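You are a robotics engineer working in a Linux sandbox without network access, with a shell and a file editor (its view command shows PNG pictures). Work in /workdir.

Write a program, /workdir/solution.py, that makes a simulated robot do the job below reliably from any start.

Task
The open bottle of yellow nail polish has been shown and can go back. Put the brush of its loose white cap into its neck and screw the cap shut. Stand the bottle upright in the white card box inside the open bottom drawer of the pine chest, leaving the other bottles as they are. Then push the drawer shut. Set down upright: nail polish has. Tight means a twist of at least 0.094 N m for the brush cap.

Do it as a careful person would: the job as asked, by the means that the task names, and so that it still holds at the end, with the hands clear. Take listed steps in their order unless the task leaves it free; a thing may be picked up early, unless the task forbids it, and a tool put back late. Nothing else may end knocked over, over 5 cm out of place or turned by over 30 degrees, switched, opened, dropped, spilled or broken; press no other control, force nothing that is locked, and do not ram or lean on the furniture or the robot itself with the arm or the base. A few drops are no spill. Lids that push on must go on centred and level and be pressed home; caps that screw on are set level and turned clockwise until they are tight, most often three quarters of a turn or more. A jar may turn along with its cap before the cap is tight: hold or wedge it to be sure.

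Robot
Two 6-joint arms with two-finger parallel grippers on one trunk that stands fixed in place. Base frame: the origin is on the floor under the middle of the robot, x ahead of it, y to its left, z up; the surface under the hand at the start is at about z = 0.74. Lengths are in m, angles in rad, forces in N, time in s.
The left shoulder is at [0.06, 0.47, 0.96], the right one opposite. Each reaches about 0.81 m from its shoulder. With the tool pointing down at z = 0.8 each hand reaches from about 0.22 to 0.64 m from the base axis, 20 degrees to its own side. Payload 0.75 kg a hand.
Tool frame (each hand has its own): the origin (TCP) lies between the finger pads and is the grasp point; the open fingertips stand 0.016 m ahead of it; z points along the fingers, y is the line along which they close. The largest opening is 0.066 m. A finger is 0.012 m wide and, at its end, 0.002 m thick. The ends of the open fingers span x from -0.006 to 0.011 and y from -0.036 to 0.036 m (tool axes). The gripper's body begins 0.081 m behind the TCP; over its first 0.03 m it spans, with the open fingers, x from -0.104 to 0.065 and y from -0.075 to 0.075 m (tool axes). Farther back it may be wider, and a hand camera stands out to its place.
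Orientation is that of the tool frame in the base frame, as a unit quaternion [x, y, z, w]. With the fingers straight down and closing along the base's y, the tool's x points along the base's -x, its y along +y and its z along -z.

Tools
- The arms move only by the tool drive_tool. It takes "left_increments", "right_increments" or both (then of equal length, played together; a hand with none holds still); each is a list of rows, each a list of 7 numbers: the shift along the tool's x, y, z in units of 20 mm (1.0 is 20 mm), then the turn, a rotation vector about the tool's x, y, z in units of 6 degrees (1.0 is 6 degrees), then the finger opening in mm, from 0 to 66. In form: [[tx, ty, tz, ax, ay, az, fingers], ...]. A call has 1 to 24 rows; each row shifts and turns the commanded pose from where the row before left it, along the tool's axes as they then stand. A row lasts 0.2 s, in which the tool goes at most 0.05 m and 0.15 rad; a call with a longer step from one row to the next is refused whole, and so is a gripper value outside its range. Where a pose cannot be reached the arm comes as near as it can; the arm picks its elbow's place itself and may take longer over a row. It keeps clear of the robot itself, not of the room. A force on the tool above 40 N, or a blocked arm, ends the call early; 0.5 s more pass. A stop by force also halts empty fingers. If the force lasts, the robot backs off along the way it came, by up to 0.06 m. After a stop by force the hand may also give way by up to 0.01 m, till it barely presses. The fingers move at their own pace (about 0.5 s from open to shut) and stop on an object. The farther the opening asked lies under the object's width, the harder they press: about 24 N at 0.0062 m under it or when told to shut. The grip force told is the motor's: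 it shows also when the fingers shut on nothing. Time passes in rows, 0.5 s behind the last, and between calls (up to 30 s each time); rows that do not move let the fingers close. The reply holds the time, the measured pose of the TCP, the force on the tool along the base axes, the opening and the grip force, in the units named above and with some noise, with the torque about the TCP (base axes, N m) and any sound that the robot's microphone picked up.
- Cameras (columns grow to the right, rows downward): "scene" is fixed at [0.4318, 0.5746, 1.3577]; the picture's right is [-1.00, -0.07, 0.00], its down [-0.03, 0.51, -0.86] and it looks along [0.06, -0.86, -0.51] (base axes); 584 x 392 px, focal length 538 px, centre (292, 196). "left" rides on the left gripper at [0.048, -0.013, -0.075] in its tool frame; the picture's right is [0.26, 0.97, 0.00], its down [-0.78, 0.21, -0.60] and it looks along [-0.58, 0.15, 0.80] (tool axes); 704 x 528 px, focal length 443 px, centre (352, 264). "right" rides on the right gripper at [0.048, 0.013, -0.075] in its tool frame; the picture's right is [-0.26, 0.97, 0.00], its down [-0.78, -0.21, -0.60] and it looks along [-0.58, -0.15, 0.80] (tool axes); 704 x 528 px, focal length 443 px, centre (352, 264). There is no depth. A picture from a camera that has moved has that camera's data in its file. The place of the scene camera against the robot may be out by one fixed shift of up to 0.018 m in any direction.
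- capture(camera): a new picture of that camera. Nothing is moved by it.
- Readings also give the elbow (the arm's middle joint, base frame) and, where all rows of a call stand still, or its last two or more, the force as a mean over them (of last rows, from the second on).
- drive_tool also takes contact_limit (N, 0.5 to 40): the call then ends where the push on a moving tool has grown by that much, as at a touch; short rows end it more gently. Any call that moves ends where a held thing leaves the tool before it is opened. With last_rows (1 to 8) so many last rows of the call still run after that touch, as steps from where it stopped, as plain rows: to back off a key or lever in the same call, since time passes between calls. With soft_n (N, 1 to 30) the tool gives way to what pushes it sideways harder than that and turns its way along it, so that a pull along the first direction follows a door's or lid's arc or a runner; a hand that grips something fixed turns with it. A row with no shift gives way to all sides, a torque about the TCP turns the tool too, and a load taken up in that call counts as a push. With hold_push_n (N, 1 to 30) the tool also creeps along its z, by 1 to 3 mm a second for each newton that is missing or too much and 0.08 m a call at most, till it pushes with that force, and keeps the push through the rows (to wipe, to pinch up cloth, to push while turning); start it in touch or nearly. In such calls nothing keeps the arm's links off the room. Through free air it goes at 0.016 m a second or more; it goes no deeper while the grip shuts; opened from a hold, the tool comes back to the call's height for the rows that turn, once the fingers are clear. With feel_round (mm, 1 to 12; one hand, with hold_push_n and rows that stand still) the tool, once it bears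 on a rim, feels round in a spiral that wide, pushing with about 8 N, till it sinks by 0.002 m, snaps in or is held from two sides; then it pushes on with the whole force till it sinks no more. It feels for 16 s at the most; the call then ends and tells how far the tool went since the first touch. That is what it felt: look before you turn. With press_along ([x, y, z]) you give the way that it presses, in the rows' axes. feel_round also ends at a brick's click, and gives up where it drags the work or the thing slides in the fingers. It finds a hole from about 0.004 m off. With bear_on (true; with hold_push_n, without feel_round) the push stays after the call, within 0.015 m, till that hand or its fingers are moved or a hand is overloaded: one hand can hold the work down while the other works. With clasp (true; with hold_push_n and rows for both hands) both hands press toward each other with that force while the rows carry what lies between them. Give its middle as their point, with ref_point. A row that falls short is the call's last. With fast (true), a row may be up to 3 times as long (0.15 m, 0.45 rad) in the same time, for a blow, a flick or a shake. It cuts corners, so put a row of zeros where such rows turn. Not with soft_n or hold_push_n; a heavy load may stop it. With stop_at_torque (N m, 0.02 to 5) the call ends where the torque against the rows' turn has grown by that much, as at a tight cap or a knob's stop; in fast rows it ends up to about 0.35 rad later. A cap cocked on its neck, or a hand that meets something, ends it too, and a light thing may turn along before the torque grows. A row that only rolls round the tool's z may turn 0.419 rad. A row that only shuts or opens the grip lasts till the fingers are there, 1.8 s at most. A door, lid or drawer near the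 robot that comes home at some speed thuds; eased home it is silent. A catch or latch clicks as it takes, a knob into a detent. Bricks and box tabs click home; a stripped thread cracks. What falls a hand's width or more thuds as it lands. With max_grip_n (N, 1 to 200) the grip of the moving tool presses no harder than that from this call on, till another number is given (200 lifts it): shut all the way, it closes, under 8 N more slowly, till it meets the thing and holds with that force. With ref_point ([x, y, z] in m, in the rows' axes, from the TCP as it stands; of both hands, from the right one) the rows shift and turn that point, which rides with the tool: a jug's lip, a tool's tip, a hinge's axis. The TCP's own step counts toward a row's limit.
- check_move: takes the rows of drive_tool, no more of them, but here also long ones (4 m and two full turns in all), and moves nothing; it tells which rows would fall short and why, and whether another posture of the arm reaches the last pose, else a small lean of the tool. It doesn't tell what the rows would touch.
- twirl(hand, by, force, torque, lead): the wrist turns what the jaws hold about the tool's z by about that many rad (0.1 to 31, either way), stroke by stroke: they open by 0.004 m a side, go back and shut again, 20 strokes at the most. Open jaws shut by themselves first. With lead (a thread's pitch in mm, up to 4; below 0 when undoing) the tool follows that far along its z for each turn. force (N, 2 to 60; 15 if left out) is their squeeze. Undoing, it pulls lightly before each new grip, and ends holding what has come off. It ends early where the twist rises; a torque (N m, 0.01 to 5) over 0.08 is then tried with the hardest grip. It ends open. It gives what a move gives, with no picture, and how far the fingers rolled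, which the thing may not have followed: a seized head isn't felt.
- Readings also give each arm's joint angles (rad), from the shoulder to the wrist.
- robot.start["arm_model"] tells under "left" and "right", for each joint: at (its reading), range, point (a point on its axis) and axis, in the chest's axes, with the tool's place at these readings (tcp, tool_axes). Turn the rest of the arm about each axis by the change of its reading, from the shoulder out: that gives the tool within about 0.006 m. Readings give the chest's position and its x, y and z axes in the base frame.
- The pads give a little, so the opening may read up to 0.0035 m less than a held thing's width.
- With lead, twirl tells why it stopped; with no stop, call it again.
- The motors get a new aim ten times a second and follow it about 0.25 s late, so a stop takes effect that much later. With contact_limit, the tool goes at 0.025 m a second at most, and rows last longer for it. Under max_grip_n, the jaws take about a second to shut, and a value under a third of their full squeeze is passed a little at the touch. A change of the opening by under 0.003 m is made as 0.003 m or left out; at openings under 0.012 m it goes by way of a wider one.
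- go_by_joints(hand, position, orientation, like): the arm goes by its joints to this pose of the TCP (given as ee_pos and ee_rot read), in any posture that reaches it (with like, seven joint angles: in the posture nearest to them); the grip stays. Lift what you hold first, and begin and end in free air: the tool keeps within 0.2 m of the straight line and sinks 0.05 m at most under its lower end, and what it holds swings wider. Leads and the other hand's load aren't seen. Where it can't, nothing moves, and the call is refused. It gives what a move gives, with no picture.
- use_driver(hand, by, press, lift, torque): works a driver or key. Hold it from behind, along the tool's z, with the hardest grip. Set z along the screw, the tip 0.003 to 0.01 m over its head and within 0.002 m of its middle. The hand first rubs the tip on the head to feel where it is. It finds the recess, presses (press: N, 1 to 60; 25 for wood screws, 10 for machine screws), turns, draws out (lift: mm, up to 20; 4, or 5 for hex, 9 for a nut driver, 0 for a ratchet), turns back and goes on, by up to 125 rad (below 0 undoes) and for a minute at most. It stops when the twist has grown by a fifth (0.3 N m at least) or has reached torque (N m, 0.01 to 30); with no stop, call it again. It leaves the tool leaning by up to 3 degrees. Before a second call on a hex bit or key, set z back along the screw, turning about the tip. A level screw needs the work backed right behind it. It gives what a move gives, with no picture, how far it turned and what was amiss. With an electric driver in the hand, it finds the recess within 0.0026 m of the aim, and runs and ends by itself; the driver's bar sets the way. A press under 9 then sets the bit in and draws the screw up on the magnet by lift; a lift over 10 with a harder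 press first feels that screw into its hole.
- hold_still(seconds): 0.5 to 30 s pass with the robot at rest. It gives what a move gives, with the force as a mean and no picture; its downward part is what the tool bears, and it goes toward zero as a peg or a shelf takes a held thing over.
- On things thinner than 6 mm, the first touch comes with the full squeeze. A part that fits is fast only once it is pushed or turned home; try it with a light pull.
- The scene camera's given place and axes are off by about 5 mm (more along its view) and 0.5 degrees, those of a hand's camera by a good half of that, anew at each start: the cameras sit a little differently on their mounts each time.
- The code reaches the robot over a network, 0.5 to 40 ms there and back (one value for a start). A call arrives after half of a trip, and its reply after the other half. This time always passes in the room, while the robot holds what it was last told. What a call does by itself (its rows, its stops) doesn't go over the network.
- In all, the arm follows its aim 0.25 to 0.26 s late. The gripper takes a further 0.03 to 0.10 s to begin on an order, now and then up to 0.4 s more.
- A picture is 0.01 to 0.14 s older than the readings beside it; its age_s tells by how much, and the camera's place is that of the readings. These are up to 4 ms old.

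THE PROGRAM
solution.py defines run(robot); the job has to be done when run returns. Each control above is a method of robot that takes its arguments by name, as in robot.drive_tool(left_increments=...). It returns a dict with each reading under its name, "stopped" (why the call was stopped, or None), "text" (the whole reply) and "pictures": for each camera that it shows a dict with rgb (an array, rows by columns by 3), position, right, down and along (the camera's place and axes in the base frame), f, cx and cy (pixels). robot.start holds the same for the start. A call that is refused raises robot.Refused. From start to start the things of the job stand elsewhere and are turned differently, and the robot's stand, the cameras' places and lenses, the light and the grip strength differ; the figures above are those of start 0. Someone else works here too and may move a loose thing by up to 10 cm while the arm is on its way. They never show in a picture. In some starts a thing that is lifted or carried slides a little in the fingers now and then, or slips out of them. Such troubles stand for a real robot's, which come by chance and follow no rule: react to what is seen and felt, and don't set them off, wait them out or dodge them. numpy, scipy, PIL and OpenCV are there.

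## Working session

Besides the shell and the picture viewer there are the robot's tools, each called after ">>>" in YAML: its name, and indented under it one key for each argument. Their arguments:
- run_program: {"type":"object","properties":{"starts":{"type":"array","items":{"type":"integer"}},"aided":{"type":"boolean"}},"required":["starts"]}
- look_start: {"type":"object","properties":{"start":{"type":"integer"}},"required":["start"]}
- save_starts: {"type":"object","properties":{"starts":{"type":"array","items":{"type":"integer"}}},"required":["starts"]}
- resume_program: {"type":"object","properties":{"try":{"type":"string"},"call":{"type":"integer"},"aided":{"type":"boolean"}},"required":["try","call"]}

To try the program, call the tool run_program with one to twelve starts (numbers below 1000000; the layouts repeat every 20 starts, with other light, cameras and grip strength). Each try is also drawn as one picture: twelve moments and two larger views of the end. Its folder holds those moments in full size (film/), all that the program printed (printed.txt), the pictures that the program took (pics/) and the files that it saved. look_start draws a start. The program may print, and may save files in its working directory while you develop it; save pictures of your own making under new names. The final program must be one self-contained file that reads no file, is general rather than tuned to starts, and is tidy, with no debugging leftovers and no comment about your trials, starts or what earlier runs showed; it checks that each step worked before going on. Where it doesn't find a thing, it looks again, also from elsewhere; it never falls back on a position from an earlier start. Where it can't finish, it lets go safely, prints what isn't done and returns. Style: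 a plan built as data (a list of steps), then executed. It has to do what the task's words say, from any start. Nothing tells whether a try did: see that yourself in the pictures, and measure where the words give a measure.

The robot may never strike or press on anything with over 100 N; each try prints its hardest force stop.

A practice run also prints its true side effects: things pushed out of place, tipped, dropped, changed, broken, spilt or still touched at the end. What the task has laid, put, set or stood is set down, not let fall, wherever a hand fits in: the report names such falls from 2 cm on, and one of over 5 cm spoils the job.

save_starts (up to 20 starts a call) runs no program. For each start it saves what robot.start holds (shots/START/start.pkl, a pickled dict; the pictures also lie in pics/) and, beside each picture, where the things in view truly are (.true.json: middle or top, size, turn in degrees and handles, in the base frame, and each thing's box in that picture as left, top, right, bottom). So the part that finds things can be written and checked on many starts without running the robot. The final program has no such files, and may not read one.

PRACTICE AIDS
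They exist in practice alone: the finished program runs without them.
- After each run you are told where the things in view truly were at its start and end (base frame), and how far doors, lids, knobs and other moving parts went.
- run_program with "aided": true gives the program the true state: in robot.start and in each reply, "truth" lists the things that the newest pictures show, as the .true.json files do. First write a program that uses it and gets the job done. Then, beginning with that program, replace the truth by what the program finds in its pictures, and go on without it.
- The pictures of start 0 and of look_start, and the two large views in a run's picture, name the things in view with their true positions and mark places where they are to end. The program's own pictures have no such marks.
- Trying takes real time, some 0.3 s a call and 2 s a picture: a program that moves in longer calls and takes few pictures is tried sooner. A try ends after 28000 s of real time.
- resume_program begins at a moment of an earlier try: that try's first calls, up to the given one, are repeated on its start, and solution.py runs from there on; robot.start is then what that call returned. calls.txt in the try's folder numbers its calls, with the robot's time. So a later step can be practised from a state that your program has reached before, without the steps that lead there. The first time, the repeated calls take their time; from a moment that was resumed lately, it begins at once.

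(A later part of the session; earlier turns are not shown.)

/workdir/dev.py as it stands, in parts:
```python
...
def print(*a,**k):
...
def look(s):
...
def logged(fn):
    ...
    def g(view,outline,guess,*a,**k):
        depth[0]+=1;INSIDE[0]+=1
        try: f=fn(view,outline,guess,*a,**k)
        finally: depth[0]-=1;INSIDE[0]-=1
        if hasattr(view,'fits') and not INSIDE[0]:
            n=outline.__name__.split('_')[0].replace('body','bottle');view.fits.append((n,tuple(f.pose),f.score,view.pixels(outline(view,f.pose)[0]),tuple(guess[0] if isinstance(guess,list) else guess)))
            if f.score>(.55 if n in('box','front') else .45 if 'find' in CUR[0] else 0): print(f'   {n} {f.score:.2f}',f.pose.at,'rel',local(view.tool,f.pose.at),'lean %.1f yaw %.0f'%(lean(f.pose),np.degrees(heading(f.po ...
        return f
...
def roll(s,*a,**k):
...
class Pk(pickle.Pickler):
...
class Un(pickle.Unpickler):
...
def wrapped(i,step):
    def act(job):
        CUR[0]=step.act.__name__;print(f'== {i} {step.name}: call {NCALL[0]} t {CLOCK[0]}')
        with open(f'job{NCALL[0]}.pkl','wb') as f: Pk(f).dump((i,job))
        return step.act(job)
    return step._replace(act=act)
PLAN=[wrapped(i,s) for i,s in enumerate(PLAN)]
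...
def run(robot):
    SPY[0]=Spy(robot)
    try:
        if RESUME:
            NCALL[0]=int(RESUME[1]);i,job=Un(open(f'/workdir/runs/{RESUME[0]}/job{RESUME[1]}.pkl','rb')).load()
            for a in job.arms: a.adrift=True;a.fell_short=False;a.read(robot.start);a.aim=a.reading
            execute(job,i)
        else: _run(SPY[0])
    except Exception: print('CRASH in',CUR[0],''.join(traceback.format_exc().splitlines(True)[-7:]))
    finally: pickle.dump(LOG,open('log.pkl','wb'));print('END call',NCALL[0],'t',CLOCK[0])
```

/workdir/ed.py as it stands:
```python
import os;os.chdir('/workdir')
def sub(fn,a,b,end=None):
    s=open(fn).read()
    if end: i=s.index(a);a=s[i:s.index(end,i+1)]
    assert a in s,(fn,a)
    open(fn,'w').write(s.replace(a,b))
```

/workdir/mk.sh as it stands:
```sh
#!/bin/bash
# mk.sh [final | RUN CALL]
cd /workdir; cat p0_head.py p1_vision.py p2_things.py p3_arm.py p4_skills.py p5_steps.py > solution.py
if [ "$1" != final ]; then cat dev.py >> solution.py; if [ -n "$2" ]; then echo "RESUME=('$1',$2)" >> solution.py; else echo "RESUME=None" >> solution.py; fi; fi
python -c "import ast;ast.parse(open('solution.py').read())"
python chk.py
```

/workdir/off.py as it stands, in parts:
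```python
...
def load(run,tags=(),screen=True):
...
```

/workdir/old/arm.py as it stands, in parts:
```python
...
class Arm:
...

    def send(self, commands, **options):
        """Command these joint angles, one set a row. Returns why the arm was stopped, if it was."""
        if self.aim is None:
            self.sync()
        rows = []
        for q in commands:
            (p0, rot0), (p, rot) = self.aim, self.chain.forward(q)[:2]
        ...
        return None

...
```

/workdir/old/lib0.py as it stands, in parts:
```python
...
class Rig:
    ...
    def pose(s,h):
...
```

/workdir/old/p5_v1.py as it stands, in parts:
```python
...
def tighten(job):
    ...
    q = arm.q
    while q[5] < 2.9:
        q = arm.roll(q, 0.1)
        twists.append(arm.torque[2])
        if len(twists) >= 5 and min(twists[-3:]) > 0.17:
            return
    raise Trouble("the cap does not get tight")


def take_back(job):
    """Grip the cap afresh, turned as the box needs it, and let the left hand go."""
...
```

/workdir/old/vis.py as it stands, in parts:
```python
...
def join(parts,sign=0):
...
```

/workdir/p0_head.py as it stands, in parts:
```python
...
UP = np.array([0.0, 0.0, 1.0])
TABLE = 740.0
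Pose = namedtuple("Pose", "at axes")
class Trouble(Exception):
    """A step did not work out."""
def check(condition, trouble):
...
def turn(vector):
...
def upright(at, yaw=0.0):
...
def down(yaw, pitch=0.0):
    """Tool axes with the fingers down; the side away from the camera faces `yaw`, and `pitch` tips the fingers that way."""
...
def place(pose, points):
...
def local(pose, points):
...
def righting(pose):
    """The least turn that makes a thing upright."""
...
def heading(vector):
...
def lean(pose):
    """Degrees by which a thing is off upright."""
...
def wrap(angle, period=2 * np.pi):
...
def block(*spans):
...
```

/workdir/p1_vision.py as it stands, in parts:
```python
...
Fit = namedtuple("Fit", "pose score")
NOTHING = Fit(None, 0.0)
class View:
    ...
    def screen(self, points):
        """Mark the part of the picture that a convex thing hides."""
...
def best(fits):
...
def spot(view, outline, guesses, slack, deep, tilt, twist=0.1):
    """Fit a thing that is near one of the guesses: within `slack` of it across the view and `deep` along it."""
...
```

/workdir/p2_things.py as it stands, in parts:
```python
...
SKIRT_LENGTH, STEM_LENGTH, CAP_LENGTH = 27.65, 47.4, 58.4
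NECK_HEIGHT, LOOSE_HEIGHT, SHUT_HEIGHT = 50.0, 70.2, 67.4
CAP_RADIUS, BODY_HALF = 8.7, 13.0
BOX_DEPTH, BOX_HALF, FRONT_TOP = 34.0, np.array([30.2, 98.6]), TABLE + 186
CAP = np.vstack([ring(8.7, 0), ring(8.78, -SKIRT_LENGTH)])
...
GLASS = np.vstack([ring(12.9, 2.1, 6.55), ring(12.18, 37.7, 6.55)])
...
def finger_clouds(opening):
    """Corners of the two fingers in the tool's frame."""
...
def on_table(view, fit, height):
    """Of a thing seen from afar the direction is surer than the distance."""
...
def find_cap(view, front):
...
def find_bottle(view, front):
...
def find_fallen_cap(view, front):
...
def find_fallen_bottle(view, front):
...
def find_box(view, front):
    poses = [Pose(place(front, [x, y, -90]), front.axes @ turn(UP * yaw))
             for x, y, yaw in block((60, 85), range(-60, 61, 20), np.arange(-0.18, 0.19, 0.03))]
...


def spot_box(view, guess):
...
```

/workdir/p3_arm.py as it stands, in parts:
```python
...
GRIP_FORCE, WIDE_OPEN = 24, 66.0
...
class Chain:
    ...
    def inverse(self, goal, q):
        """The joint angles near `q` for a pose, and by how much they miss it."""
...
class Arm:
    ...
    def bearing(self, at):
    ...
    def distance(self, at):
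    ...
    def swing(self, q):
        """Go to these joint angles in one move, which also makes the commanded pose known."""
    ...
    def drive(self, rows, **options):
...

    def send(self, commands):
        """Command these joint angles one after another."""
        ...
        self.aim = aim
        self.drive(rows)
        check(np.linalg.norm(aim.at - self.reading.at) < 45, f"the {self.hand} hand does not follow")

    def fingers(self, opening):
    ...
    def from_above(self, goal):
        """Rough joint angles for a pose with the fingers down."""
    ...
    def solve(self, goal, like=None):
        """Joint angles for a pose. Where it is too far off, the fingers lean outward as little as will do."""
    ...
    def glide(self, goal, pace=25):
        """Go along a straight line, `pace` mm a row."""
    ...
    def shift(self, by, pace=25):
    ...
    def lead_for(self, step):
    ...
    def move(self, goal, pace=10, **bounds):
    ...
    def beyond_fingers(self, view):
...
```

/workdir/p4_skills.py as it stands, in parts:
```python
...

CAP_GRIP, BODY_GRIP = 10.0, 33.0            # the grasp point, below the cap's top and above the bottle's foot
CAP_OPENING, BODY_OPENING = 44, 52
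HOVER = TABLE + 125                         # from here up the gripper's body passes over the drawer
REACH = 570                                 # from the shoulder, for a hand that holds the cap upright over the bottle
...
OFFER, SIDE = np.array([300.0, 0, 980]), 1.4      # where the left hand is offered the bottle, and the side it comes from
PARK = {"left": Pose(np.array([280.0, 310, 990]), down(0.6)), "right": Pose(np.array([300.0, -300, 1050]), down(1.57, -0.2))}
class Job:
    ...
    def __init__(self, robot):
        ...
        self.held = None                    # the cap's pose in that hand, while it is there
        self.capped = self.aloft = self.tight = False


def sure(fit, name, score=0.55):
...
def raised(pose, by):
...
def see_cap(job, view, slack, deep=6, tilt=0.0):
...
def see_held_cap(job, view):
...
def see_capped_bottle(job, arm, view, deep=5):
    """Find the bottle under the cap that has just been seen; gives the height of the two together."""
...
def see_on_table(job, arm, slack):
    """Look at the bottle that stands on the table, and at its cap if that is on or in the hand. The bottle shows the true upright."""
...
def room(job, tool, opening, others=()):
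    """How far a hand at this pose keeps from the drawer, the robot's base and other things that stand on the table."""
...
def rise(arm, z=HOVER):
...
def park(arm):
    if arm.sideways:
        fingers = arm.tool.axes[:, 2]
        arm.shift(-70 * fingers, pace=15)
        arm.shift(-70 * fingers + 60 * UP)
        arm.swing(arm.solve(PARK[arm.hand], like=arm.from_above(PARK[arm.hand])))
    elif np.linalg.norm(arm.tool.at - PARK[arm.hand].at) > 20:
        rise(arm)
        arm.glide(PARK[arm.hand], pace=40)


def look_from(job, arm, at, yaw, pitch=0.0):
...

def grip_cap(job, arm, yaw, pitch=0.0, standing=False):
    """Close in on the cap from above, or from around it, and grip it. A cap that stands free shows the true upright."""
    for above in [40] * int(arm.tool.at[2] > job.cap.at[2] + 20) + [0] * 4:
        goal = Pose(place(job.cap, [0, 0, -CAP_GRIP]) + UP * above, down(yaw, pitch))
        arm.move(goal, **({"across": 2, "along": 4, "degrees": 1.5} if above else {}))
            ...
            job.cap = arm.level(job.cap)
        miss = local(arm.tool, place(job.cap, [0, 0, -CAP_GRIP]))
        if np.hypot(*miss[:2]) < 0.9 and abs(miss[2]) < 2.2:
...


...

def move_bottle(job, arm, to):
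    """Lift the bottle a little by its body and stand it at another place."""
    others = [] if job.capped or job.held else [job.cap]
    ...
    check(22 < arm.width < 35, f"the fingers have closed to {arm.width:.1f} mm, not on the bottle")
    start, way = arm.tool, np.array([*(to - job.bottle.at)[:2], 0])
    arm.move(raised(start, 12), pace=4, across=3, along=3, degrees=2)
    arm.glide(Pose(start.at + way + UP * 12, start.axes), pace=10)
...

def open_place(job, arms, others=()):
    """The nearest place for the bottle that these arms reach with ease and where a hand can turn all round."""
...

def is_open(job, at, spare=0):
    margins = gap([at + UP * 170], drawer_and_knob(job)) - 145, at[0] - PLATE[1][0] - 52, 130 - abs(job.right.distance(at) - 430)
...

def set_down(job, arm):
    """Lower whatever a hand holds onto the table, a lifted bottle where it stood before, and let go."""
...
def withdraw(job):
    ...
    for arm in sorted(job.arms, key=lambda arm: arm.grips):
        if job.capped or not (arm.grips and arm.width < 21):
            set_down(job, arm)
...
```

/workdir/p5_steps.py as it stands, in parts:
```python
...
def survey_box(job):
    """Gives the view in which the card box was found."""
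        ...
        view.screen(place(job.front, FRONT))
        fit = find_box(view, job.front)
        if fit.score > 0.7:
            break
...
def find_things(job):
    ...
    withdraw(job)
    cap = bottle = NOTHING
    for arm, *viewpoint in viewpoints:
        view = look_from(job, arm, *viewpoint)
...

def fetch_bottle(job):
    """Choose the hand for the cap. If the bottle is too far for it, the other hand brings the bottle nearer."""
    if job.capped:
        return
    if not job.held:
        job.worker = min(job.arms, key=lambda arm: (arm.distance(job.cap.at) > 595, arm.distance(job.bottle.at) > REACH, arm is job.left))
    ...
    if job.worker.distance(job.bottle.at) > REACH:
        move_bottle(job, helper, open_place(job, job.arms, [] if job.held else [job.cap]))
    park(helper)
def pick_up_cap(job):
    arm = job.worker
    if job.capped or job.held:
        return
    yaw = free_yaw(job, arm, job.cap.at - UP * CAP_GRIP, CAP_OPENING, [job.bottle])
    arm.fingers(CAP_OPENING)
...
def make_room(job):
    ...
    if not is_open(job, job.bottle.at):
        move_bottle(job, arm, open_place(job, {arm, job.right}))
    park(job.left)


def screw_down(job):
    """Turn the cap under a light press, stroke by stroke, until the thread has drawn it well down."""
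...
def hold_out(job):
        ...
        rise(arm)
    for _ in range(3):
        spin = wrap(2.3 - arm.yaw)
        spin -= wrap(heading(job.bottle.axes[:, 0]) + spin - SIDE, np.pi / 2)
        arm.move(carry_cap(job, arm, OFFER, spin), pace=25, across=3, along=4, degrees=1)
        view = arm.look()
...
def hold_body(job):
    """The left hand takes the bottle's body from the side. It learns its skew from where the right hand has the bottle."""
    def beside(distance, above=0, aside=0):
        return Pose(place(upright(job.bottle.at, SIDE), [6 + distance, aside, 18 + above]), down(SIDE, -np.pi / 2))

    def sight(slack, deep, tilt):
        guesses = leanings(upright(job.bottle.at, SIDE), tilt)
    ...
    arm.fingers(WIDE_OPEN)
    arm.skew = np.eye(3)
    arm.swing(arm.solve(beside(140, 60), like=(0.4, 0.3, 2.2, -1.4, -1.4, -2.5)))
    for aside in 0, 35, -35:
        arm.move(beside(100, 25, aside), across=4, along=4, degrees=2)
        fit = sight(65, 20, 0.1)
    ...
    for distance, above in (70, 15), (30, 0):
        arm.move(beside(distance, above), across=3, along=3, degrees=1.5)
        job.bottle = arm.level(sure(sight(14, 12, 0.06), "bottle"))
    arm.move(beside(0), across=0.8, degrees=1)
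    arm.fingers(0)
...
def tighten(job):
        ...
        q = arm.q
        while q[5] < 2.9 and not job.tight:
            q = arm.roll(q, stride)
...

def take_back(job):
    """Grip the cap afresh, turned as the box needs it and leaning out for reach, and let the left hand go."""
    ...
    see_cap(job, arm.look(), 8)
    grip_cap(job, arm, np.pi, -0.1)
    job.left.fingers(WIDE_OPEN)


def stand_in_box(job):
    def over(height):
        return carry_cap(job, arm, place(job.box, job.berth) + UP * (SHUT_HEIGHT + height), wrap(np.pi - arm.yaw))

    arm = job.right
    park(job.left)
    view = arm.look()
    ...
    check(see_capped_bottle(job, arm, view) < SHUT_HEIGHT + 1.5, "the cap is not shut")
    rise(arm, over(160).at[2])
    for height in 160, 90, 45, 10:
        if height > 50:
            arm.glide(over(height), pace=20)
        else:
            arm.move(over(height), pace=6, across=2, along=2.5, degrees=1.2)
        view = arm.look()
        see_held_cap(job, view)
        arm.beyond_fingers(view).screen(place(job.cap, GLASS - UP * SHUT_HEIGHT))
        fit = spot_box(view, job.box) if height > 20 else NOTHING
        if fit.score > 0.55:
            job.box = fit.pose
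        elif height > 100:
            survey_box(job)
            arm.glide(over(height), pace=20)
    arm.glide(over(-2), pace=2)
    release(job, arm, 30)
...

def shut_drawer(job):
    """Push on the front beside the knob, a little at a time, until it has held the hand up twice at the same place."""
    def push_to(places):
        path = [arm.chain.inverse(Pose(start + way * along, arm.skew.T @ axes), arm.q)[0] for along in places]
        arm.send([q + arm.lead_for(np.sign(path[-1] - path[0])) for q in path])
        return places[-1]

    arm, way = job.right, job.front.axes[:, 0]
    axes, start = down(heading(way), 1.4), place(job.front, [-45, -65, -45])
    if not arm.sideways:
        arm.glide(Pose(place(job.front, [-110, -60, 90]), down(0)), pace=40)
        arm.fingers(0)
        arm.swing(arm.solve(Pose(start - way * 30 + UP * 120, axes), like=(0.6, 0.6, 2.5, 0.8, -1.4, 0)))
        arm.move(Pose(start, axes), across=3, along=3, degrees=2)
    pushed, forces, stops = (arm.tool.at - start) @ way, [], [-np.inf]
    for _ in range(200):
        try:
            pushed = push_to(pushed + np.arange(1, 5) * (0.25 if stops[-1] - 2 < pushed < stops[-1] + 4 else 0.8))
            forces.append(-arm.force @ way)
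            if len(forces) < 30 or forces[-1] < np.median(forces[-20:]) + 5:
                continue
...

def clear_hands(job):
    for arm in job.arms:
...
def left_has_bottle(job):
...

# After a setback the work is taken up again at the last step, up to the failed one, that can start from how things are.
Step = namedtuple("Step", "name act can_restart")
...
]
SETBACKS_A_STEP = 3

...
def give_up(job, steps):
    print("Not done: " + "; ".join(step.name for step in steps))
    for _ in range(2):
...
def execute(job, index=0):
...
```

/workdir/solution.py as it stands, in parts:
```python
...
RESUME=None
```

```bash
cd /workdir
cat > e.py <<'E'
from ed import *
# arm: options for send
sub('p3_arm.py','    def send(self, commands):','    def send(self, commands, **options):')
sub('p3_arm.py','        self.drive(rows)\n        check(','        self.drive(rows, **options)\n        check(')
# job
sub('p4_skills.py','''        self.capped = self.aloft = self.tight = False
''','''        self.capped = False                 # the cap is on the bottle
        self.fallen = False                 # the cap lies on its side, with the bottle if it is on that
        self.aloft = False                  # the bottle has been lifted from where it `stood`
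''')
sub('p4_skills.py','''like=arm.from_above(PARK[arm.hand])))
''','''like=arm.from_above(PARK[arm.hand])))
        if arm.hand == "left":
            arm.skew = np.eye(3)
''')
sub('p4_skills.py','''    start, way = arm.tool, np.array([*(to - job.bottle.at)[:2], 0])
''','''    way = to - job.bottle.at
    put_aside(arm, way)
    job.bottle = Pose(job.bottle.at + way, job.bottle.axes)
    see_on_table(job, arm, 8)


''','def open_place(')
sub('p4_skills.py','def move_bottle(job, arm, to):','''def put_aside(arm, way):
    """Lift what the hand has gripped a little, and set it down again farther along the table."""
    start = arm.tool
    arm.move(raised(start, 12), pace=4, across=3, along=3, degrees=2)
    arm.glide(Pose(start.at + way + UP * 12, start.axes), pace=10)
    arm.move(Pose(start.at + way + UP * 2, start.axes), pace=4, across=3, degrees=1.5)
    arm.shift(-UP * 3, pace=2)
    arm.fingers(BODY_OPENING)
    arm.glide(raised(arm.tool, 50), pace=10)


def move_bottle(job, arm, to):''')
sub('p4_skills.py','''    """Lift the bottle a little by its body and stand it at another place."""''','''    """Take the bottle by its body and stand it at another place."""''')
sub('p4_skills.py','def open_place(job, arms, others=()):','''def open_place(job, near, arms, others=()):
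    """The nearest place on the table that these arms reach with ease and where a hand can turn all round."""
    places = [at for at in block(range(240, 350, 10), range(-130, 50, 10), [near[2]])
              if is_open(job, at, 15) and all(arm.distance(at) < REACH - 10 for arm in arms)
              and all(np.hypot(*(thing.at - at)[:2]) > 70 for thing in others)]
    check(places, "there is no open place on the table")
    return min(places, key=lambda at: np.linalg.norm(at - near))


''','def is_open(')
sub('p4_skills.py','def set_down(job, arm):','''def fallen_grasp(job, arm, flip, tilt, back=0.0):
    """The pose for gripping the lying thing, or `back` from it. With no `flip` the cap's top is on the camera's side."""
    depth, half = (SHUT_HEIGHT - SIDE_GRIP, BODY_HALF) if job.capped else (SKIRT_LENGTH - 5, CAP_RADIUS)
    at = place(job.cap, [0, 0, -depth])
    yaw = arm.bearing(at) + np.clip(wrap(heading(-job.cap.axes[:, 2]) + flip - arm.bearing(at)), -2.85, 2.85)
    axes = turn([0, tilt, 0]) @ down(yaw)
    lowest = (np.vstack(finger_clouds(2 * half + 14)) @ axes[2]).min()
    return Pose(at + axes[:, 2] * ((3.5 - half - lowest) / axes[2, 2] - back), axes)


def grip_fallen(job, arm, flip, tilt):
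    outline, width = (capped_outline, 2 * BODY_HALF) if job.capped else (brush_cap_outline, 2 * CAP_RADIUS)
    park(job.left if arm is job.right else job.right)
    arm.fingers(width + 14)
    rise(arm)
    for back, slack in (110, 40), (50, 12), (20, 6):
        arm.move(fallen_grasp(job, arm, flip, tilt, back), pace=back / 4, across=back / 15, along=back / 10, degrees=2)
        guesses = [Pose(job.cap.at, turn(UP * yaw) @ job.cap.axes) for yaw in (0, -0.15, 0.15)]
        job.cap = sure(spot(arm.beyond_fingers(arm.look()), outline, guesses, slack, 3 + slack / 4, 0.06, 0.15), "fallen thing")
    arm.move(fallen_grasp(job, arm, flip, tilt), pace=4, across=1, along=1, degrees=1.5)
    arm.fingers(0)
    check(abs(arm.width - width) < 3.5, f"the fingers have closed to {arm.width:.1f} mm, not on the fallen thing")


def beside(job, distance, above=0, aside=0):
    """The left hand's pose for holding the bottle from the side, or some way from it."""
    return Pose(place(upright(job.bottle.at, SIDE), [6 + distance, aside, SIDE_GRIP + above]), down(SIDE, -np.pi / 2))


def turn_sideways(job):
    park(job.left)
    job.left.skew = np.eye(3)
    job.left.swing(job.left.solve(beside(job, 140, 60), like=(0.4, 0.3, 2.2, -1.4, -1.4, -2.5)))


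def set_down(job, arm):''')
sub('p4_skills.py','''        if arm.sideways:
            height = 20
''','''        if arm.sideways or job.fallen:
            height = 20
''')
sub('p4_skills.py','if job.capped or not (arm.grips and arm.width < 21):','if job.capped or job.fallen or not (arm.grips and arm.width < 21):')
sub('p4_skills.py','''CAP_GRIP, BODY_GRIP = 10.0, 33.0            # the grasp point, below the cap's top and above the bottle's foot
''','''CAP_GRIP = 10.0                             # the grasp point, below the cap's top
BODY_GRIP, SIDE_GRIP = 33.0, 18.0           # the same above the bottle's foot, for a hand from above and from the side
''')
sub('p4_skills.py','def grip_cap(job, arm, yaw, pitch=0.0, standing=False):','def grip_cap(job, arm, yaw, pitch=0.0, depth=CAP_GRIP, standing=False):')
sub('p4_skills.py','goal = Pose(place(job.cap, [0, 0, -CAP_GRIP]) + UP * above','goal = Pose(place(job.cap, [0, 0, -depth]) + UP * above')
sub('p4_skills.py','miss = local(arm.tool, place(job.cap, [0, 0, -CAP_GRIP]))','miss = local(arm.tool, place(job.cap, [0, 0, -depth]))')

# steps
sub('p5_steps.py','        fit = find_box(view, job.front)\n','        fit = on_table(view, find_box(view, job.front), BOX_RIM)\n')
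sub('p2_things.py','BOX_DEPTH, BOX_HALF, FRONT_TOP = 34.0, np.array([30.2, 98.6]), TABLE + 186','BOX_RIM, BOX_DEPTH, BOX_HALF, FRONT_TOP = 96.0, 34.0, np.array([30.2, 98.6]), TABLE + 186')
sub('p2_things.py','place(front, [x, y, -90])','place(front, [x, y, TABLE + BOX_RIM - FRONT_TOP])')
sub('p5_steps.py','    cap = bottle = NOTHING\n','''    cap = bottle = fallen_cap = fallen_bottle = NOTHING
    for arm, *viewpoint in viewpoints:
        view = look_from(job, arm, *viewpoint)
        bottle = best([bottle, find_bottle(view, job.front)])
        cap = Fit(job.cap, 1.0) if job.held else best([cap, find_cap(view, job.front)])
        if cap.score > 0.8 and bottle.score > 0.65:
            break
        fallen_bottle = best([fallen_bottle, find_fallen_bottle(view, job.front)])
        if fallen_bottle.score > 0.8:
            break
        fallen_cap = best([fallen_cap, find_fallen_cap(view, job.front)])
    job.fallen = cap.score < 0.8 and (fallen_bottle.score > 0.68 or fallen_cap.score > max(0.7, cap.score))
    if job.fallen and fallen_bottle.score > 0.68:
        job.cap, job.capped = fallen_bottle.pose, True
    else:
        job.cap, job.bottle = sure(fallen_cap if job.fallen else cap, "cap", 0.7), sure(bottle, "bottle")
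        job.capped = not job.held and not job.fallen and np.hypot(*(job.cap.at - job.bottle.at)[:2]) < 19


def pick_up_fallen(job):
    """The left hand takes what has fallen over. If it has no room or reach for that, the thing is first moved into the open."""
    def merit(arm, flip, tilt):
        tool = fallen_grasp(job, arm, flip, tilt)
        clear = min(room(job, tool, CAP_OPENING, others), 590 - arm.distance(tool.at), 12)
        return clear - (arm is job.right) - (flip != 0) - 3 * (tilt != 0)

    others = [] if job.capped else [job.bottle]
    if merit(job.left, 0, 0) < 8:
        grasp = max(itertools.product(job.arms, (0, np.pi), (0, 0.35, -0.35)), key=lambda grasp: merit(*grasp))
        grip_fallen(job, *grasp)
        middle = place(job.cap, [0, 0, -40])
        way = open_place(job, middle, job.arms, others) - middle
        put_aside(grasp[0], way)
        job.cap = Pose(job.cap.at + way, job.cap.axes)
    grip_fallen(job, job.left, 0, 0)
    job.stood, job.aloft = job.left.tool.at, True
    rise(job.left)


def hand_over_fallen(job):
    """The left hand turns on its side, which brings the thing upright, and the right hand takes it by the cap."""
    bottle, job.bottle = job.bottle, upright(OFFER - UP * (SHUT_HEIGHT if job.capped else SIDE_GRIP + SKIRT_LENGTH - 5), SIDE)
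    turn_sideways(job)
    job.left.move(beside(job, 0), across=4, along=4, degrees=2)
    job.right.fingers(CAP_OPENING)
    job.right.glide(Pose(place(upright(OFFER, 2.3), [-20, 0, 90]), down(2.3)))
    for slack in 55, 15, 10:
        job.cap = upright(OFFER)
        see_cap(job, job.right.look(), slack, 20, 0.2)
        if lean(job.cap) < 2 and np.linalg.norm(job.cap.at - OFFER) < 10:
            break
        tool, right = job.left.tool, righting(job.cap)
        job.left.move(Pose(OFFER + right @ (tool.at - job.cap.at), right @ tool.axes), across=2, along=3, degrees=1)
        job.cap = upright(OFFER)
    grip_cap(job, job.right, 2.3, depth=CAP_GRIP if job.capped else -2)
    job.fallen, job.aloft = False, job.capped
    if not job.capped:
        job.bottle = bottle
        job.left.fingers(WIDE_OPEN)
        park(job.left)


''','def fetch_bottle(')
sub('p5_steps.py','''nearer."""
    if job.capped:
        return
''','''nearer."""
''')
sub('p5_steps.py','open_place(job, job.arms, [] if job.held else [job.cap])','open_place(job, job.bottle.at, job.arms, [] if job.held else [job.cap])')
sub('p5_steps.py','open_place(job, {arm, job.right})','open_place(job, job.bottle.at, {arm, job.right})')
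sub('p5_steps.py','''    if job.capped or job.held:
        return
''','')
sub('p5_steps.py','''    arm = job.worker
    if job.capped:
        return
''','''    arm = job.worker
''')
sub('p5_steps.py','''    def beside(distance, above=0, aside=0):''','','    def sight(')
sub('p5_steps.py','''    arm.skew = np.eye(3)
    arm.swing(arm.solve(beside(140, 60), like=(0.4, 0.3, 2.2, -1.4, -1.4, -2.5)))
''','''    turn_sideways(job)
''')
sub('p5_steps.py','beside(100, 25, aside)','beside(job, 100, 25, aside)')
sub('p5_steps.py','beside(distance, above)','beside(job, distance, above)')
sub('p5_steps.py','arm.move(beside(0)','arm.move(beside(job, 0)')
sub('p5_steps.py','''    for _ in range(3):
        if job.tight:
            return
''','''    for _ in range(3):
''')
sub('p5_steps.py','''        while q[5] < 2.9 and not job.tight:''','''        while q[5] < 2.9:
            q = arm.roll(q, stride)
            twists.append(arm.twist - np.mean(idle))
            if any(len(twists) >= count and np.median(twists[-count:]) > least for count, least in ((3, 0.14), (9, 0.1))):
                return
    raise Trouble("the cap does not get tight")


''','def take_back(')
sub('p5_steps.py','''    grip_cap(job, arm, np.pi, -0.1)
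    job.left.fingers(WIDE_OPEN)
''','''    grip_cap(job, arm, np.pi, -0.1)
    job.left.fingers(WIDE_OPEN)
    park(job.left)
    for _ in range(2):
        view = arm.look()
        see_held_cap(job, view)
        if see_capped_bottle(job, arm, view) < LOOSE_HEIGHT - 0.9:
            return
    raise Trouble("the cap is not shut")
''')
sub('p5_steps.py','''    park(job.left)
    view = arm.look()
    see_held_cap(job, view)
    check(see_capped''','''    rise(arm, over(160).at[2])
    arm.glide(over(160), pace=20)
    view = arm.look()
    see_held_cap(job, view)
    arm.beyond_fingers(view).screen(place(job.cap, GLASS - UP * SHUT_HEIGHT))
    fit = on_table(view, spot_box(view, job.box), BOX_RIM)
    if fit.score < 0.5 or np.linalg.norm(fit.pose.at - job.box.at) > 12:
        survey_box(job)
        arm.glide(over(160), pace=20)
    for height in 45, 10:
        arm.move(over(height), pace=height / 3, across=2, along=2.5, degrees=1.2)
        see_held_cap(job, arm.look())
''','    arm.glide(over(-2), pace=2)')
sub('p5_steps.py','''def shut_drawer(job):''','''def shut_drawer(job):
    """Push slowly on the front beside the knob, until the drawer holds the hand up."""
    arm, way = job.right, job.front.axes[:, 0]
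    axes, start = down(heading(way), 1.4), place(job.front, [-45, -65, -45])
    park(arm)
    arm.glide(Pose(place(job.front, [-110, -60, 90]), down(0)), pace=40)
    arm.fingers(0)
    arm.swing(arm.solve(Pose(start - way * 30 + UP * 120, axes), like=(0.6, 0.6, 2.5, 0.8, -1.4, 0)))
    arm.move(Pose(start, axes), across=3, along=3, degrees=2)
    with suppress(Stopped):
        for stretch in np.arange(0, 360, 0.5).reshape(-1, 24):
            path = [arm.chain.inverse(Pose(start + way * along, arm.skew.T @ axes), arm.q)[0] for along in stretch]
            arm.send([q + arm.lead_for(np.sign(path[-1] - path[0])) for q in path], contact_limit=5 if stretch[0] > 50 else 40)
    job.front = Pose(job.front.at + way * max(0, local(job.front, place(arm.tool, [0, 0, 16]))[0]), job.front.axes)
    park(arm)
    look_from(job, arm, place(job.front, [-230, 0, 130]), 0)
    look_from(job, arm, place(job.front, [-230, 0, 60]), 0, 0.3)


''','def clear_hands(')
sub('p5_steps.py','# After a setback','''def fallen(job):
    return job.fallen


def uncapped(job):
    return not job.capped


def cap_stands_apart(job):
    return not job.capped and not job.held


def bottle_stands(job):
    return not job.aloft


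def left_is_free(job):
    return not left_has_bottle(job)


# After a setback the work is taken up again at the last step, up to the failed one, that can start from how things are.
Step = namedtuple("Step", "name act needed can_restart")
PLAN = [
    Step("get the hands ready", get_ready, always, always),
    Step("find the drawer", find_drawer, always, always),
    Step("find a place in the card box", find_berth, always, always),
    Step("find the bottle and its cap", find_things, always, always),
    Step("pick up what has fallen over", pick_up_fallen, fallen, never),
    Step("bring it upright", hand_over_fallen, fallen, never),
    Step("bring the bottle within reach", fetch_bottle, uncapped, never),
    Step("pick up the cap", pick_up_cap, cap_stands_apart, never),
    Step("put the brush into the neck", insert_brush, uncapped, never),
    Step("set the cap on the neck", seat_cap, bottle_stands, never),
    Step("make room around the bottle", make_room, bottle_stands, never),
    Step("screw the cap down", screw_down, bottle_stands, never),
    Step("lift the bottle", hold_out, left_is_free, right_has_bottle),
    Step("hold the bottle with the left hand", hold_body, left_is_free, never),
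    Step("tighten the cap", tighten, always, left_has_bottle),
    Step("take the bottle back", take_back, always, left_has_bottle),
    Step("stand the bottle in the card box", stand_in_box, always, right_has_bottle),
    Step("see that the bottle stands in the box", check_berth, always, always),
    Step("push the drawer shut", shut_drawer, always, always),
    Step("take the hands away", clear_hands, always, always),
]
''','SETBACKS_A_STEP =')
sub('p5_steps.py','''            step.act(job)
''','''            if step.needed(job):
                step.act(job)
''')
sub('p5_steps.py','''    print("Not done: " + "; ".join(step.name for step in steps))''','''    print("Not done: " + "; ".join(step.name for step in steps if step.needed(job)))''')
# dev: resume by step name
sub('dev.py',"Pk(f).dump((i,job))","Pk(f).dump((step.name,job))")
sub('dev.py',"            execute(job,i)","""            if isinstance(i,int): i=i if i<4 else i+2
            else: i=[s.name for s in PLAN].index(i)
            if not hasattr(job,'fallen'): job.fallen=False
            execute(job,i)""")
sub('dev.py',"n=outline.__name__.split('_')[0].replace('body','bottle')","n=outline.__name__.split('_')[0].replace('body','bottle').replace('capped','lying')")
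E
python e.py && ./mk.sh 031_start124 107
```

```text
(no output)
```

```bash
cd /workdir && cat > e.py <<'E'
from ed import *
sub('dev.py',"""            NCALL[0]=int(RESUME[1]);i,job=Un(open(f'/workdir/runs/{RESUME[0]}/job{RESUME[1]}.pkl','rb')).load()
""","""            C=[(int(c),*Un(open(f'/workdir/runs/{r}/job{c}.pkl','rb')).load()) for r,c in zip(RESUME[::2],RESUME[1::2])]
            NCALL[0],i,job=min(C,key=lambda c:sum(np.linalg.norm(a.reading.at-1000*np.array(robot.start[a.hand+'_ee_pos'])) for a in c[2].arms))
""")
sub('mk.sh','''echo "RESUME=('$1',$2)"''','''echo "RESUME='$*'.split()"''')
E
python e.py && ./mk.sh 031_start124 107 031_start138 326 031_start126 228 027_start110 156 && tail -2 solution.py
```

```text
    finally: pickle.dump(LOG,open('log.pkl','wb'));print('END call',NCALL[0],'t',CLOCK[0])
RESUME='031_start124 107 031_start138 326 031_start126 228 027_start110 156'.split()
```

>>> resume_program:
  try: "031_start124"
  call: 107
  aided: true

```text
start 124: the program ran to its end; ended at 567 s after 219 calls; force stops 0; side effects: polish lemon tipped; picture: runs/032_start124/film.png
truly, at the start (base frame, m): nail polish bottle middle [0.231, -0.069, 0.765], turned -34.0 degrees; white card box top [0.536, -0.252, 0.802], turned -93.0 degrees; bottom drawer middle [0.643, -0.297, 0.831], slid to 0.253 (shut 0.0, open 0.27); brush cap middle [0.517, -0.329, 0.84], turned -94.0 degrees; brush cap middle [0.33, -0.05, 0.769], turned -90.0 degrees; brush cap middle [0.545, -0.321, 0.84], turned -94.0 degrees; brush cap middle [0.545, -0.412, 0.836], turned -60.0 degrees; nail polish bottle middle [0.517, -0.329, 0.827], turned -94.0 degrees; brush cap middle [0.581, -0.369, 0.833], turned -120.0 degrees; brush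 cap middle [0.592, -0.316, 0.843], turned -98.0 degrees; nail polish bottle middle [0.545, -0.321, 0.827], turned -94.0 degrees; brush cap middle [0.589, -0.344, 0.833], turned -50.0 degrees; nail polish bottle middle [0.545, -0.412, 0.823], turned -60.0 degrees; brush cap middle [0.594, -0.412, 0.833], turned -90.0 degrees; swatch plate middle [0.45, -0.01, 0.745], turned -90.0 degrees; brush cap middle [0.607, -0.362, 0.833], turned -90.0 degrees
truly, at the end (base frame, m): nail polish bottle middle [0.251, -0.052, 0.753], turned 35.0 degrees; white card box top [0.536, -0.252, 0.802], turned -93.0 degrees; bottom drawer middle [0.643, -0.297, 0.831], slid to 0.253 (shut 0.0, open 0.27); brush cap middle [0.517, -0.329, 0.84], turned -94.0 degrees; brush cap middle [0.545, -0.321, 0.84], turned -94.0 degrees; nail polish bottle middle [0.517, -0.329, 0.827], turned -94.0 degrees; brush cap middle [0.545, -0.412, 0.836], turned -60.0 degrees; nail polish bottle middle [0.545, -0.321, 0.827], turned -94.0 degrees; card box middle [0.536, -0.252, 0.818], turned -93.0 degrees; brush cap middle [0.552, -0.175, 0.84], turned -94.0 degrees; brush cap middle [0.592, -0.316, 0.843], turned -98.0 degrees; brush cap middle [0.595, -0.26, 0.843], turned -80.0 degrees; brush cap middle [0.581, -0.369, 0.833], turned -120.0 degrees; brush cap middle [0.589, -0.344, 0.833], turned -50.0 degrees; nail polish bottle middle [0.545, -0.412, 0.823], turned -60.0 degrees; brush cap middle [0.605, -0.289, 0.843], turned -90.0 degrees
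truly, parts that move: bottom drawer slides from 0 (shut) to 270 (open) mm: 253 at the start, 253 to 253 on the way, 253 at the end; nail dryer switch turns from -11 (shut) to 11 (open) degrees: -11 at the start, -11 to -11 on the way, -11 at the end; dryer fan turns from 0 (shut) to 360 (open) degrees: 0 at the start, 0 to 0 on the way, 0 at the end
Could not set the cap on the neck: the bottle is not seen where it should be
Could not bring it upright: the left hand's move was refused: it found no way there; nothing moved
Could not bring it upright: the left hand's move was refused: it found no way there; nothing moved
Could not bring it upright: the left hand's move was refused: it found no way there; nothing moved
Could not bring it upright: the left hand's move was refused: it found no way there; nothing moved
Not done: bring it upright; tighten the cap; take the bottle back; stand the bottle in the card box; see that the bottle stands in the box; push the drawer shut; take the hands away
END call 326 t 566.7
```

```bash
cd /workdir && sed 's/skew.*F \[/F[/; s/  */ /g; s/\[ /[/g' runs/032_start124/dev.txt | cut -c1-170 | head -70; python sh.py 032_start124 0.55 all 0 1 2 3 4 5 6 7 8 9 10 11
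```

```text
== 3 find the bottle and its cap: call 107 t 0
 look 0 call 115 r [299.4 -169.6 1046.4] yaw 90 w 51.7 F[-0.5 -1.9 -2.6] Tz -0.01 G 0 | B[262 -101 753] y148.0 t90 C[274 -108 753] y-122.0 t90
 bottle 0.65 [259.1 -100.1 729.9] rel [-131.8 38.3 296.3] lean 3.9 yaw 62
 cap 0.48 [432.1 -15.4 800.2] rel [-201.1 -133.9 209. ] lean 0.4 yaw 0
 cap 0.80 [256.4 -107.6 792.6] rel [-111.8 41.4 236.4] lean 2.8 yaw -0
 cap 0.65 [280.3 -122.3 786. ] rel [-98.8 17.3 245.7] lean 1.0 yaw -0
 lying 0.87 [296. -124.6 753.3] rel [-103.2 1.4 278.1] lean 90.8 yaw 115
 lying 0.49 [442.4 19.2 749.5] rel [-245.2 -144.3 251.6] lean 90.1 yaw -168
== 9 set the cap on the neck: call 115 t 166.5
 look 1 call 119 r [259. -105. 861.] yaw 89 w 43.7 F[1.8 1.7 -0.6] Tz -0.02 G 0 | B[262 -101 753] y148.0 t90 C[274 -108 753] y-122.0 t90
 cap 0.60 [253.8 -122.6 829.2] rel [17.3 4.7 32. ] lean 11.0 yaw -0
 bottle 0.33 [254.4 -113.9 768.5] rel [8. 3.9 92.6] lean 2.2 yaw 91
Could not set the cap on the neck: the bottle is not seen where it should be
== 3 find the bottle and its cap: call 120 t 174.7
 look 2 call 124 r [299.9 -171. 1048.6] yaw 90 w 43.7 F[2.8 3.1 4.5] Tz 0.03 G 0 | B[262 -101 753] y148.0 t90 C[274 -108 753] y-122.0 t90
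 bottle 0.79 [258.8 -98.2 723.6] rel [-136.5 40.4 303.9] lean 4.5 yaw 59
 cap 0.55 [424.4 -14.4 794.4] rel [-204.3 -125.1 217.5] lean 1.0 yaw 0
 cap 0.64 [280.8 -123.8 791.5] rel [-97.8 18.6 242.5] lean 1.3 yaw -0
 cap 0.77 [256.4 -107.6 791.2] rel [-113.8 42.9 239.5] lean 3.0 yaw 1
 lying 0.88 [296.1 -124. 749.8] rel [-106. 3.2 283.3] lean 92.1 yaw 153
== 4 pick up what has fallen over: call 124 t 178.9
 settle 0 [1.7 4.4 6.8] -> [1.7 4.4 6.8] [-3 4 -31 3 -13 7 -6 6 -5 5 -4 5]
 look 3 call 128 r [252.7 -102.8 865.3] yaw 148 w 39.8 F[-2.9 -6.6 -3.5] Tz -0.04 G 0 | B[262 -101 753] y148.0 t90 C[274 -108 753] y-122.0 t90
 lying 0.77 [296.8 -125.6 756.3] rel [49.6 -5.1 108.9] lean 86.5 yaw 5
 settle 1 [0.8 3. 5.1] -> [-1.1 -0.4 1.3] [-3 4 -31 -2 -13 5 -6 6 -5 6 -4 5]
 look 4 call 132 r [255.9 -99.2 808.4] yaw 148 w 39.8 F[2.6 5.6 0.6] Tz 0.07 G 0 | B[262 -101 753] y148.0 t90 C[274 -108 753] y-122.0 t90
 lying 0.76 [297.1 -125.2 756.1] rel [48.8 -0.5 52.3] lean 86.1 yaw -6
 settle 1 [0.9 2.6 1.9] -> [0.2 -0.3 0.4] [-3 5 -31 -3 -14 2 -6 6 -6 6 -4 5]
 look 5 call 136 r [255.2 -98.9 778.8] yaw 148 w 39.8 F[-3.8 -6.4 0.3] Tz 0.05 G 0 | B[262 -101 753] y148.0 t90 C[274 -108 753] y-122.0 t90
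 lying 0.74 [297.2 -125. 755.7] rel [49.6 -0.6 22.8] lean 86.2 yaw -22
 settle 1 [0.2 -1.7 0.3] -> [0.1 -0.2 0.2] [-3 5 -31 -4 -14 2 -6 6 -4 6 -4 5]
 settle 1 [0.9 1. 4.6] -> [-0.1 -0.9 0.6] [-3 5 -37 -4 -14 2 -6 6 -4 8 -4 5]
 settle 1 [0.9 1.4 1.9] -> [-0. 0.2 0.5] [-3 5 -37 -7 -13 2 -6 6 -4 7 -4 4]
 settle 0 [1.9 -0.9 7.4] -> [1.9 -0.9 7.4] [-4 2 -32 0 -8 10 -6 6 -7 2 -5 5]
 look 6 call 156 l [250.2 -43.8 861.4] yaw 147 w 40.0 F[5.3 -14.1 1.6] Tz -0.00 G 0 | B[258 -47 753] y148.0 t90 C[270 -55 753] y-122.0 t90
 lying 0.78 [287.1 -64.6 759.7] rel [43.8 -1.5 101. ] lean 78.8 yaw -40
 settle 1 [2.2 -3.2 5. ] -> [1. -0.4 3.5] [-4 2 -32 -3 -12 7 -6 6 -8 2 -5 4]
 look 7 call 160 l [245.1 -38.3 803.1] yaw 148 w 40.0 F[-0.2 1.8 0.1] Tz -0.00 G 0 | B[258 -47 753] y148.0 t90 C[270 -55 753] y-122.0 t90
 lying 0.67 [290.2 -64.2 760.1] rel [52.1 -2.2 42.8] lean 79.3 yaw -39
 settle 0 [0.5 0.3 1.4] -> [0.5 0.3 1.4] [-4 2 -32 -4 -12 7 -6 6 -7 2 -5 4]
 look 8 call 163 l [248.2 -38.9 775.8] yaw 149 w 40.0 F[3.8 -9.6 -0.4] Tz -0.01 G 0 | B[258 -47 753] y148.0 t90 C[270 -55 753] y-122.0 t90
 lying 0.66 [290.3 -64.1 756.2] rel [49.1 -0.4 19.5] lean 82.7 yaw 2
 settle 4 [2. -2.4 -0.8] -> [0.6 0. -0.4] [-9 2 -32 -1 -12 4 -6 6 -12 2 -2 4]
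== 5 bring it upright: call 170 t 260.1
Could not bring it upright: the left hand's move was refused: it found no way there; nothing moved
== 3 find the bottle and its cap: call 176 t 276.8
 look 9 call 189 r [299.1 -169.9 1046.6] yaw 90 w 51.6 F[-1. -1.5 -1.8] Tz 0.00 G 0 | B[239 -49 753] y37.0 t90 C[228 -57 753] y127.0 t90
 bottle 0.55 [239. -41.2 717.4] rel [-192.9 59. 296.5] lean 3.9 yaw 37
 cap 0.51 [432. -22.1 799.8] rel [-195.4 -133.5 210.7] lean 0.2 yaw -0
 cap 0.57 [240.2 -61.6 786.3] rel [-158.9 58. 233.1] lean 1.5 yaw -1
 lying 0.78 [203.8 -68.6 741.2] rel [-161.2 94.2 278.9] lean 90.9 yaw 24
 lying 0.49 [442.9 20.3 747.9] rel [-247.5 -144.5 252.9] lean 89.6 yaw 129
 brush 0.63 [443.9 -13.7 744.8] rel [-214.9 -145.7 262.8] lean 90.1 yaw -80
 brush 0.69 [251.9 -36.3 746. ] rel [-191.9 46.3 267.3] lean 89.5 yaw 28
 brush 0.58 [532.5 94. 755. ] rel [-318.5 -233.8 230.3] lean 89.8 yaw -24
 look 10 call 192 r [268.7 -119.8 1014.8] yaw 34 w 51.6 F[-3.9 -4.2 -5.3] Tz 0.06 G 0 | B[239 -49 753] y37.0 t90 C[228 -57 753] y127.0 t90
 bottle 0.64 [244.6 -41.7 714.4] rel [-57.1 78.5 295.9] lean 3.7 yaw 33
 bottle 0.47 [450.4 -39.1 725. ] rel [-226.2 -35.7 266.6] lean 1.8 yaw 81
 cap 0.52 [562.8 260.4 803.8] rel [-477.9 147.7 159.3] lean 1.4 yaw 0
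 cap 0.56 [221.9 -72. 791.1] rel [-13.1 66.2 223.5] lean 2.8 yaw -0
 cap 0.50 [420.5 -41.2 802.8] rel [-191.9 -20.6 192.1] lean 0.9 yaw 0
 cap 0.54 [240.1 -54.4 796.8] rel [-37.3 70.4 215.1] lean 1.2 yaw -0
 lying 0.87 [207.1 -75.4 756.7] rel [-2.8 71.8 259.3] lean 86.6 yaw -153
 lying 0.53 [443.3 8.2 751.4] rel [-244. 7.3 238. ] lean 89.0 yaw 81
== 4 pick up what has fallen over: call 192 t 313.0
 settle 0 [-0.4 0.7 3.2] -> [-0.4 0.7 3.2] [-3 2 -31 -4 -5 7 -6 8 -9 -2 -4 2]
 look 11 call 197 l [288.1 -45.4 860.7] yaw 35 w 39.6 F[-1.3 2.9 1.3] Tz -0.02 G 0 | B[239 -49 753] y37.0 t90 C[228 -57 753] y127.0 t90
 lying 0.73 [201.5 -68.7 758.2] rel [48.9 19.5 125.6] lean 90.8 yaw 70
 settle 0 [-2.5 -0.4 1.3] -> [-2.5 -0.4 1.3] [-3 3 -31 -7 -5 10 -6 8 -9 -2 -3 2]
 look 12 call 200 l [265.6 -40.6 813.2] yaw 32 w 39.6 F[7.2 -12.1 2. ] Tz -0.02 G 0 | B[239 -49 753] y37.0 t90 C[228 -57 753] y127.0 t90
```

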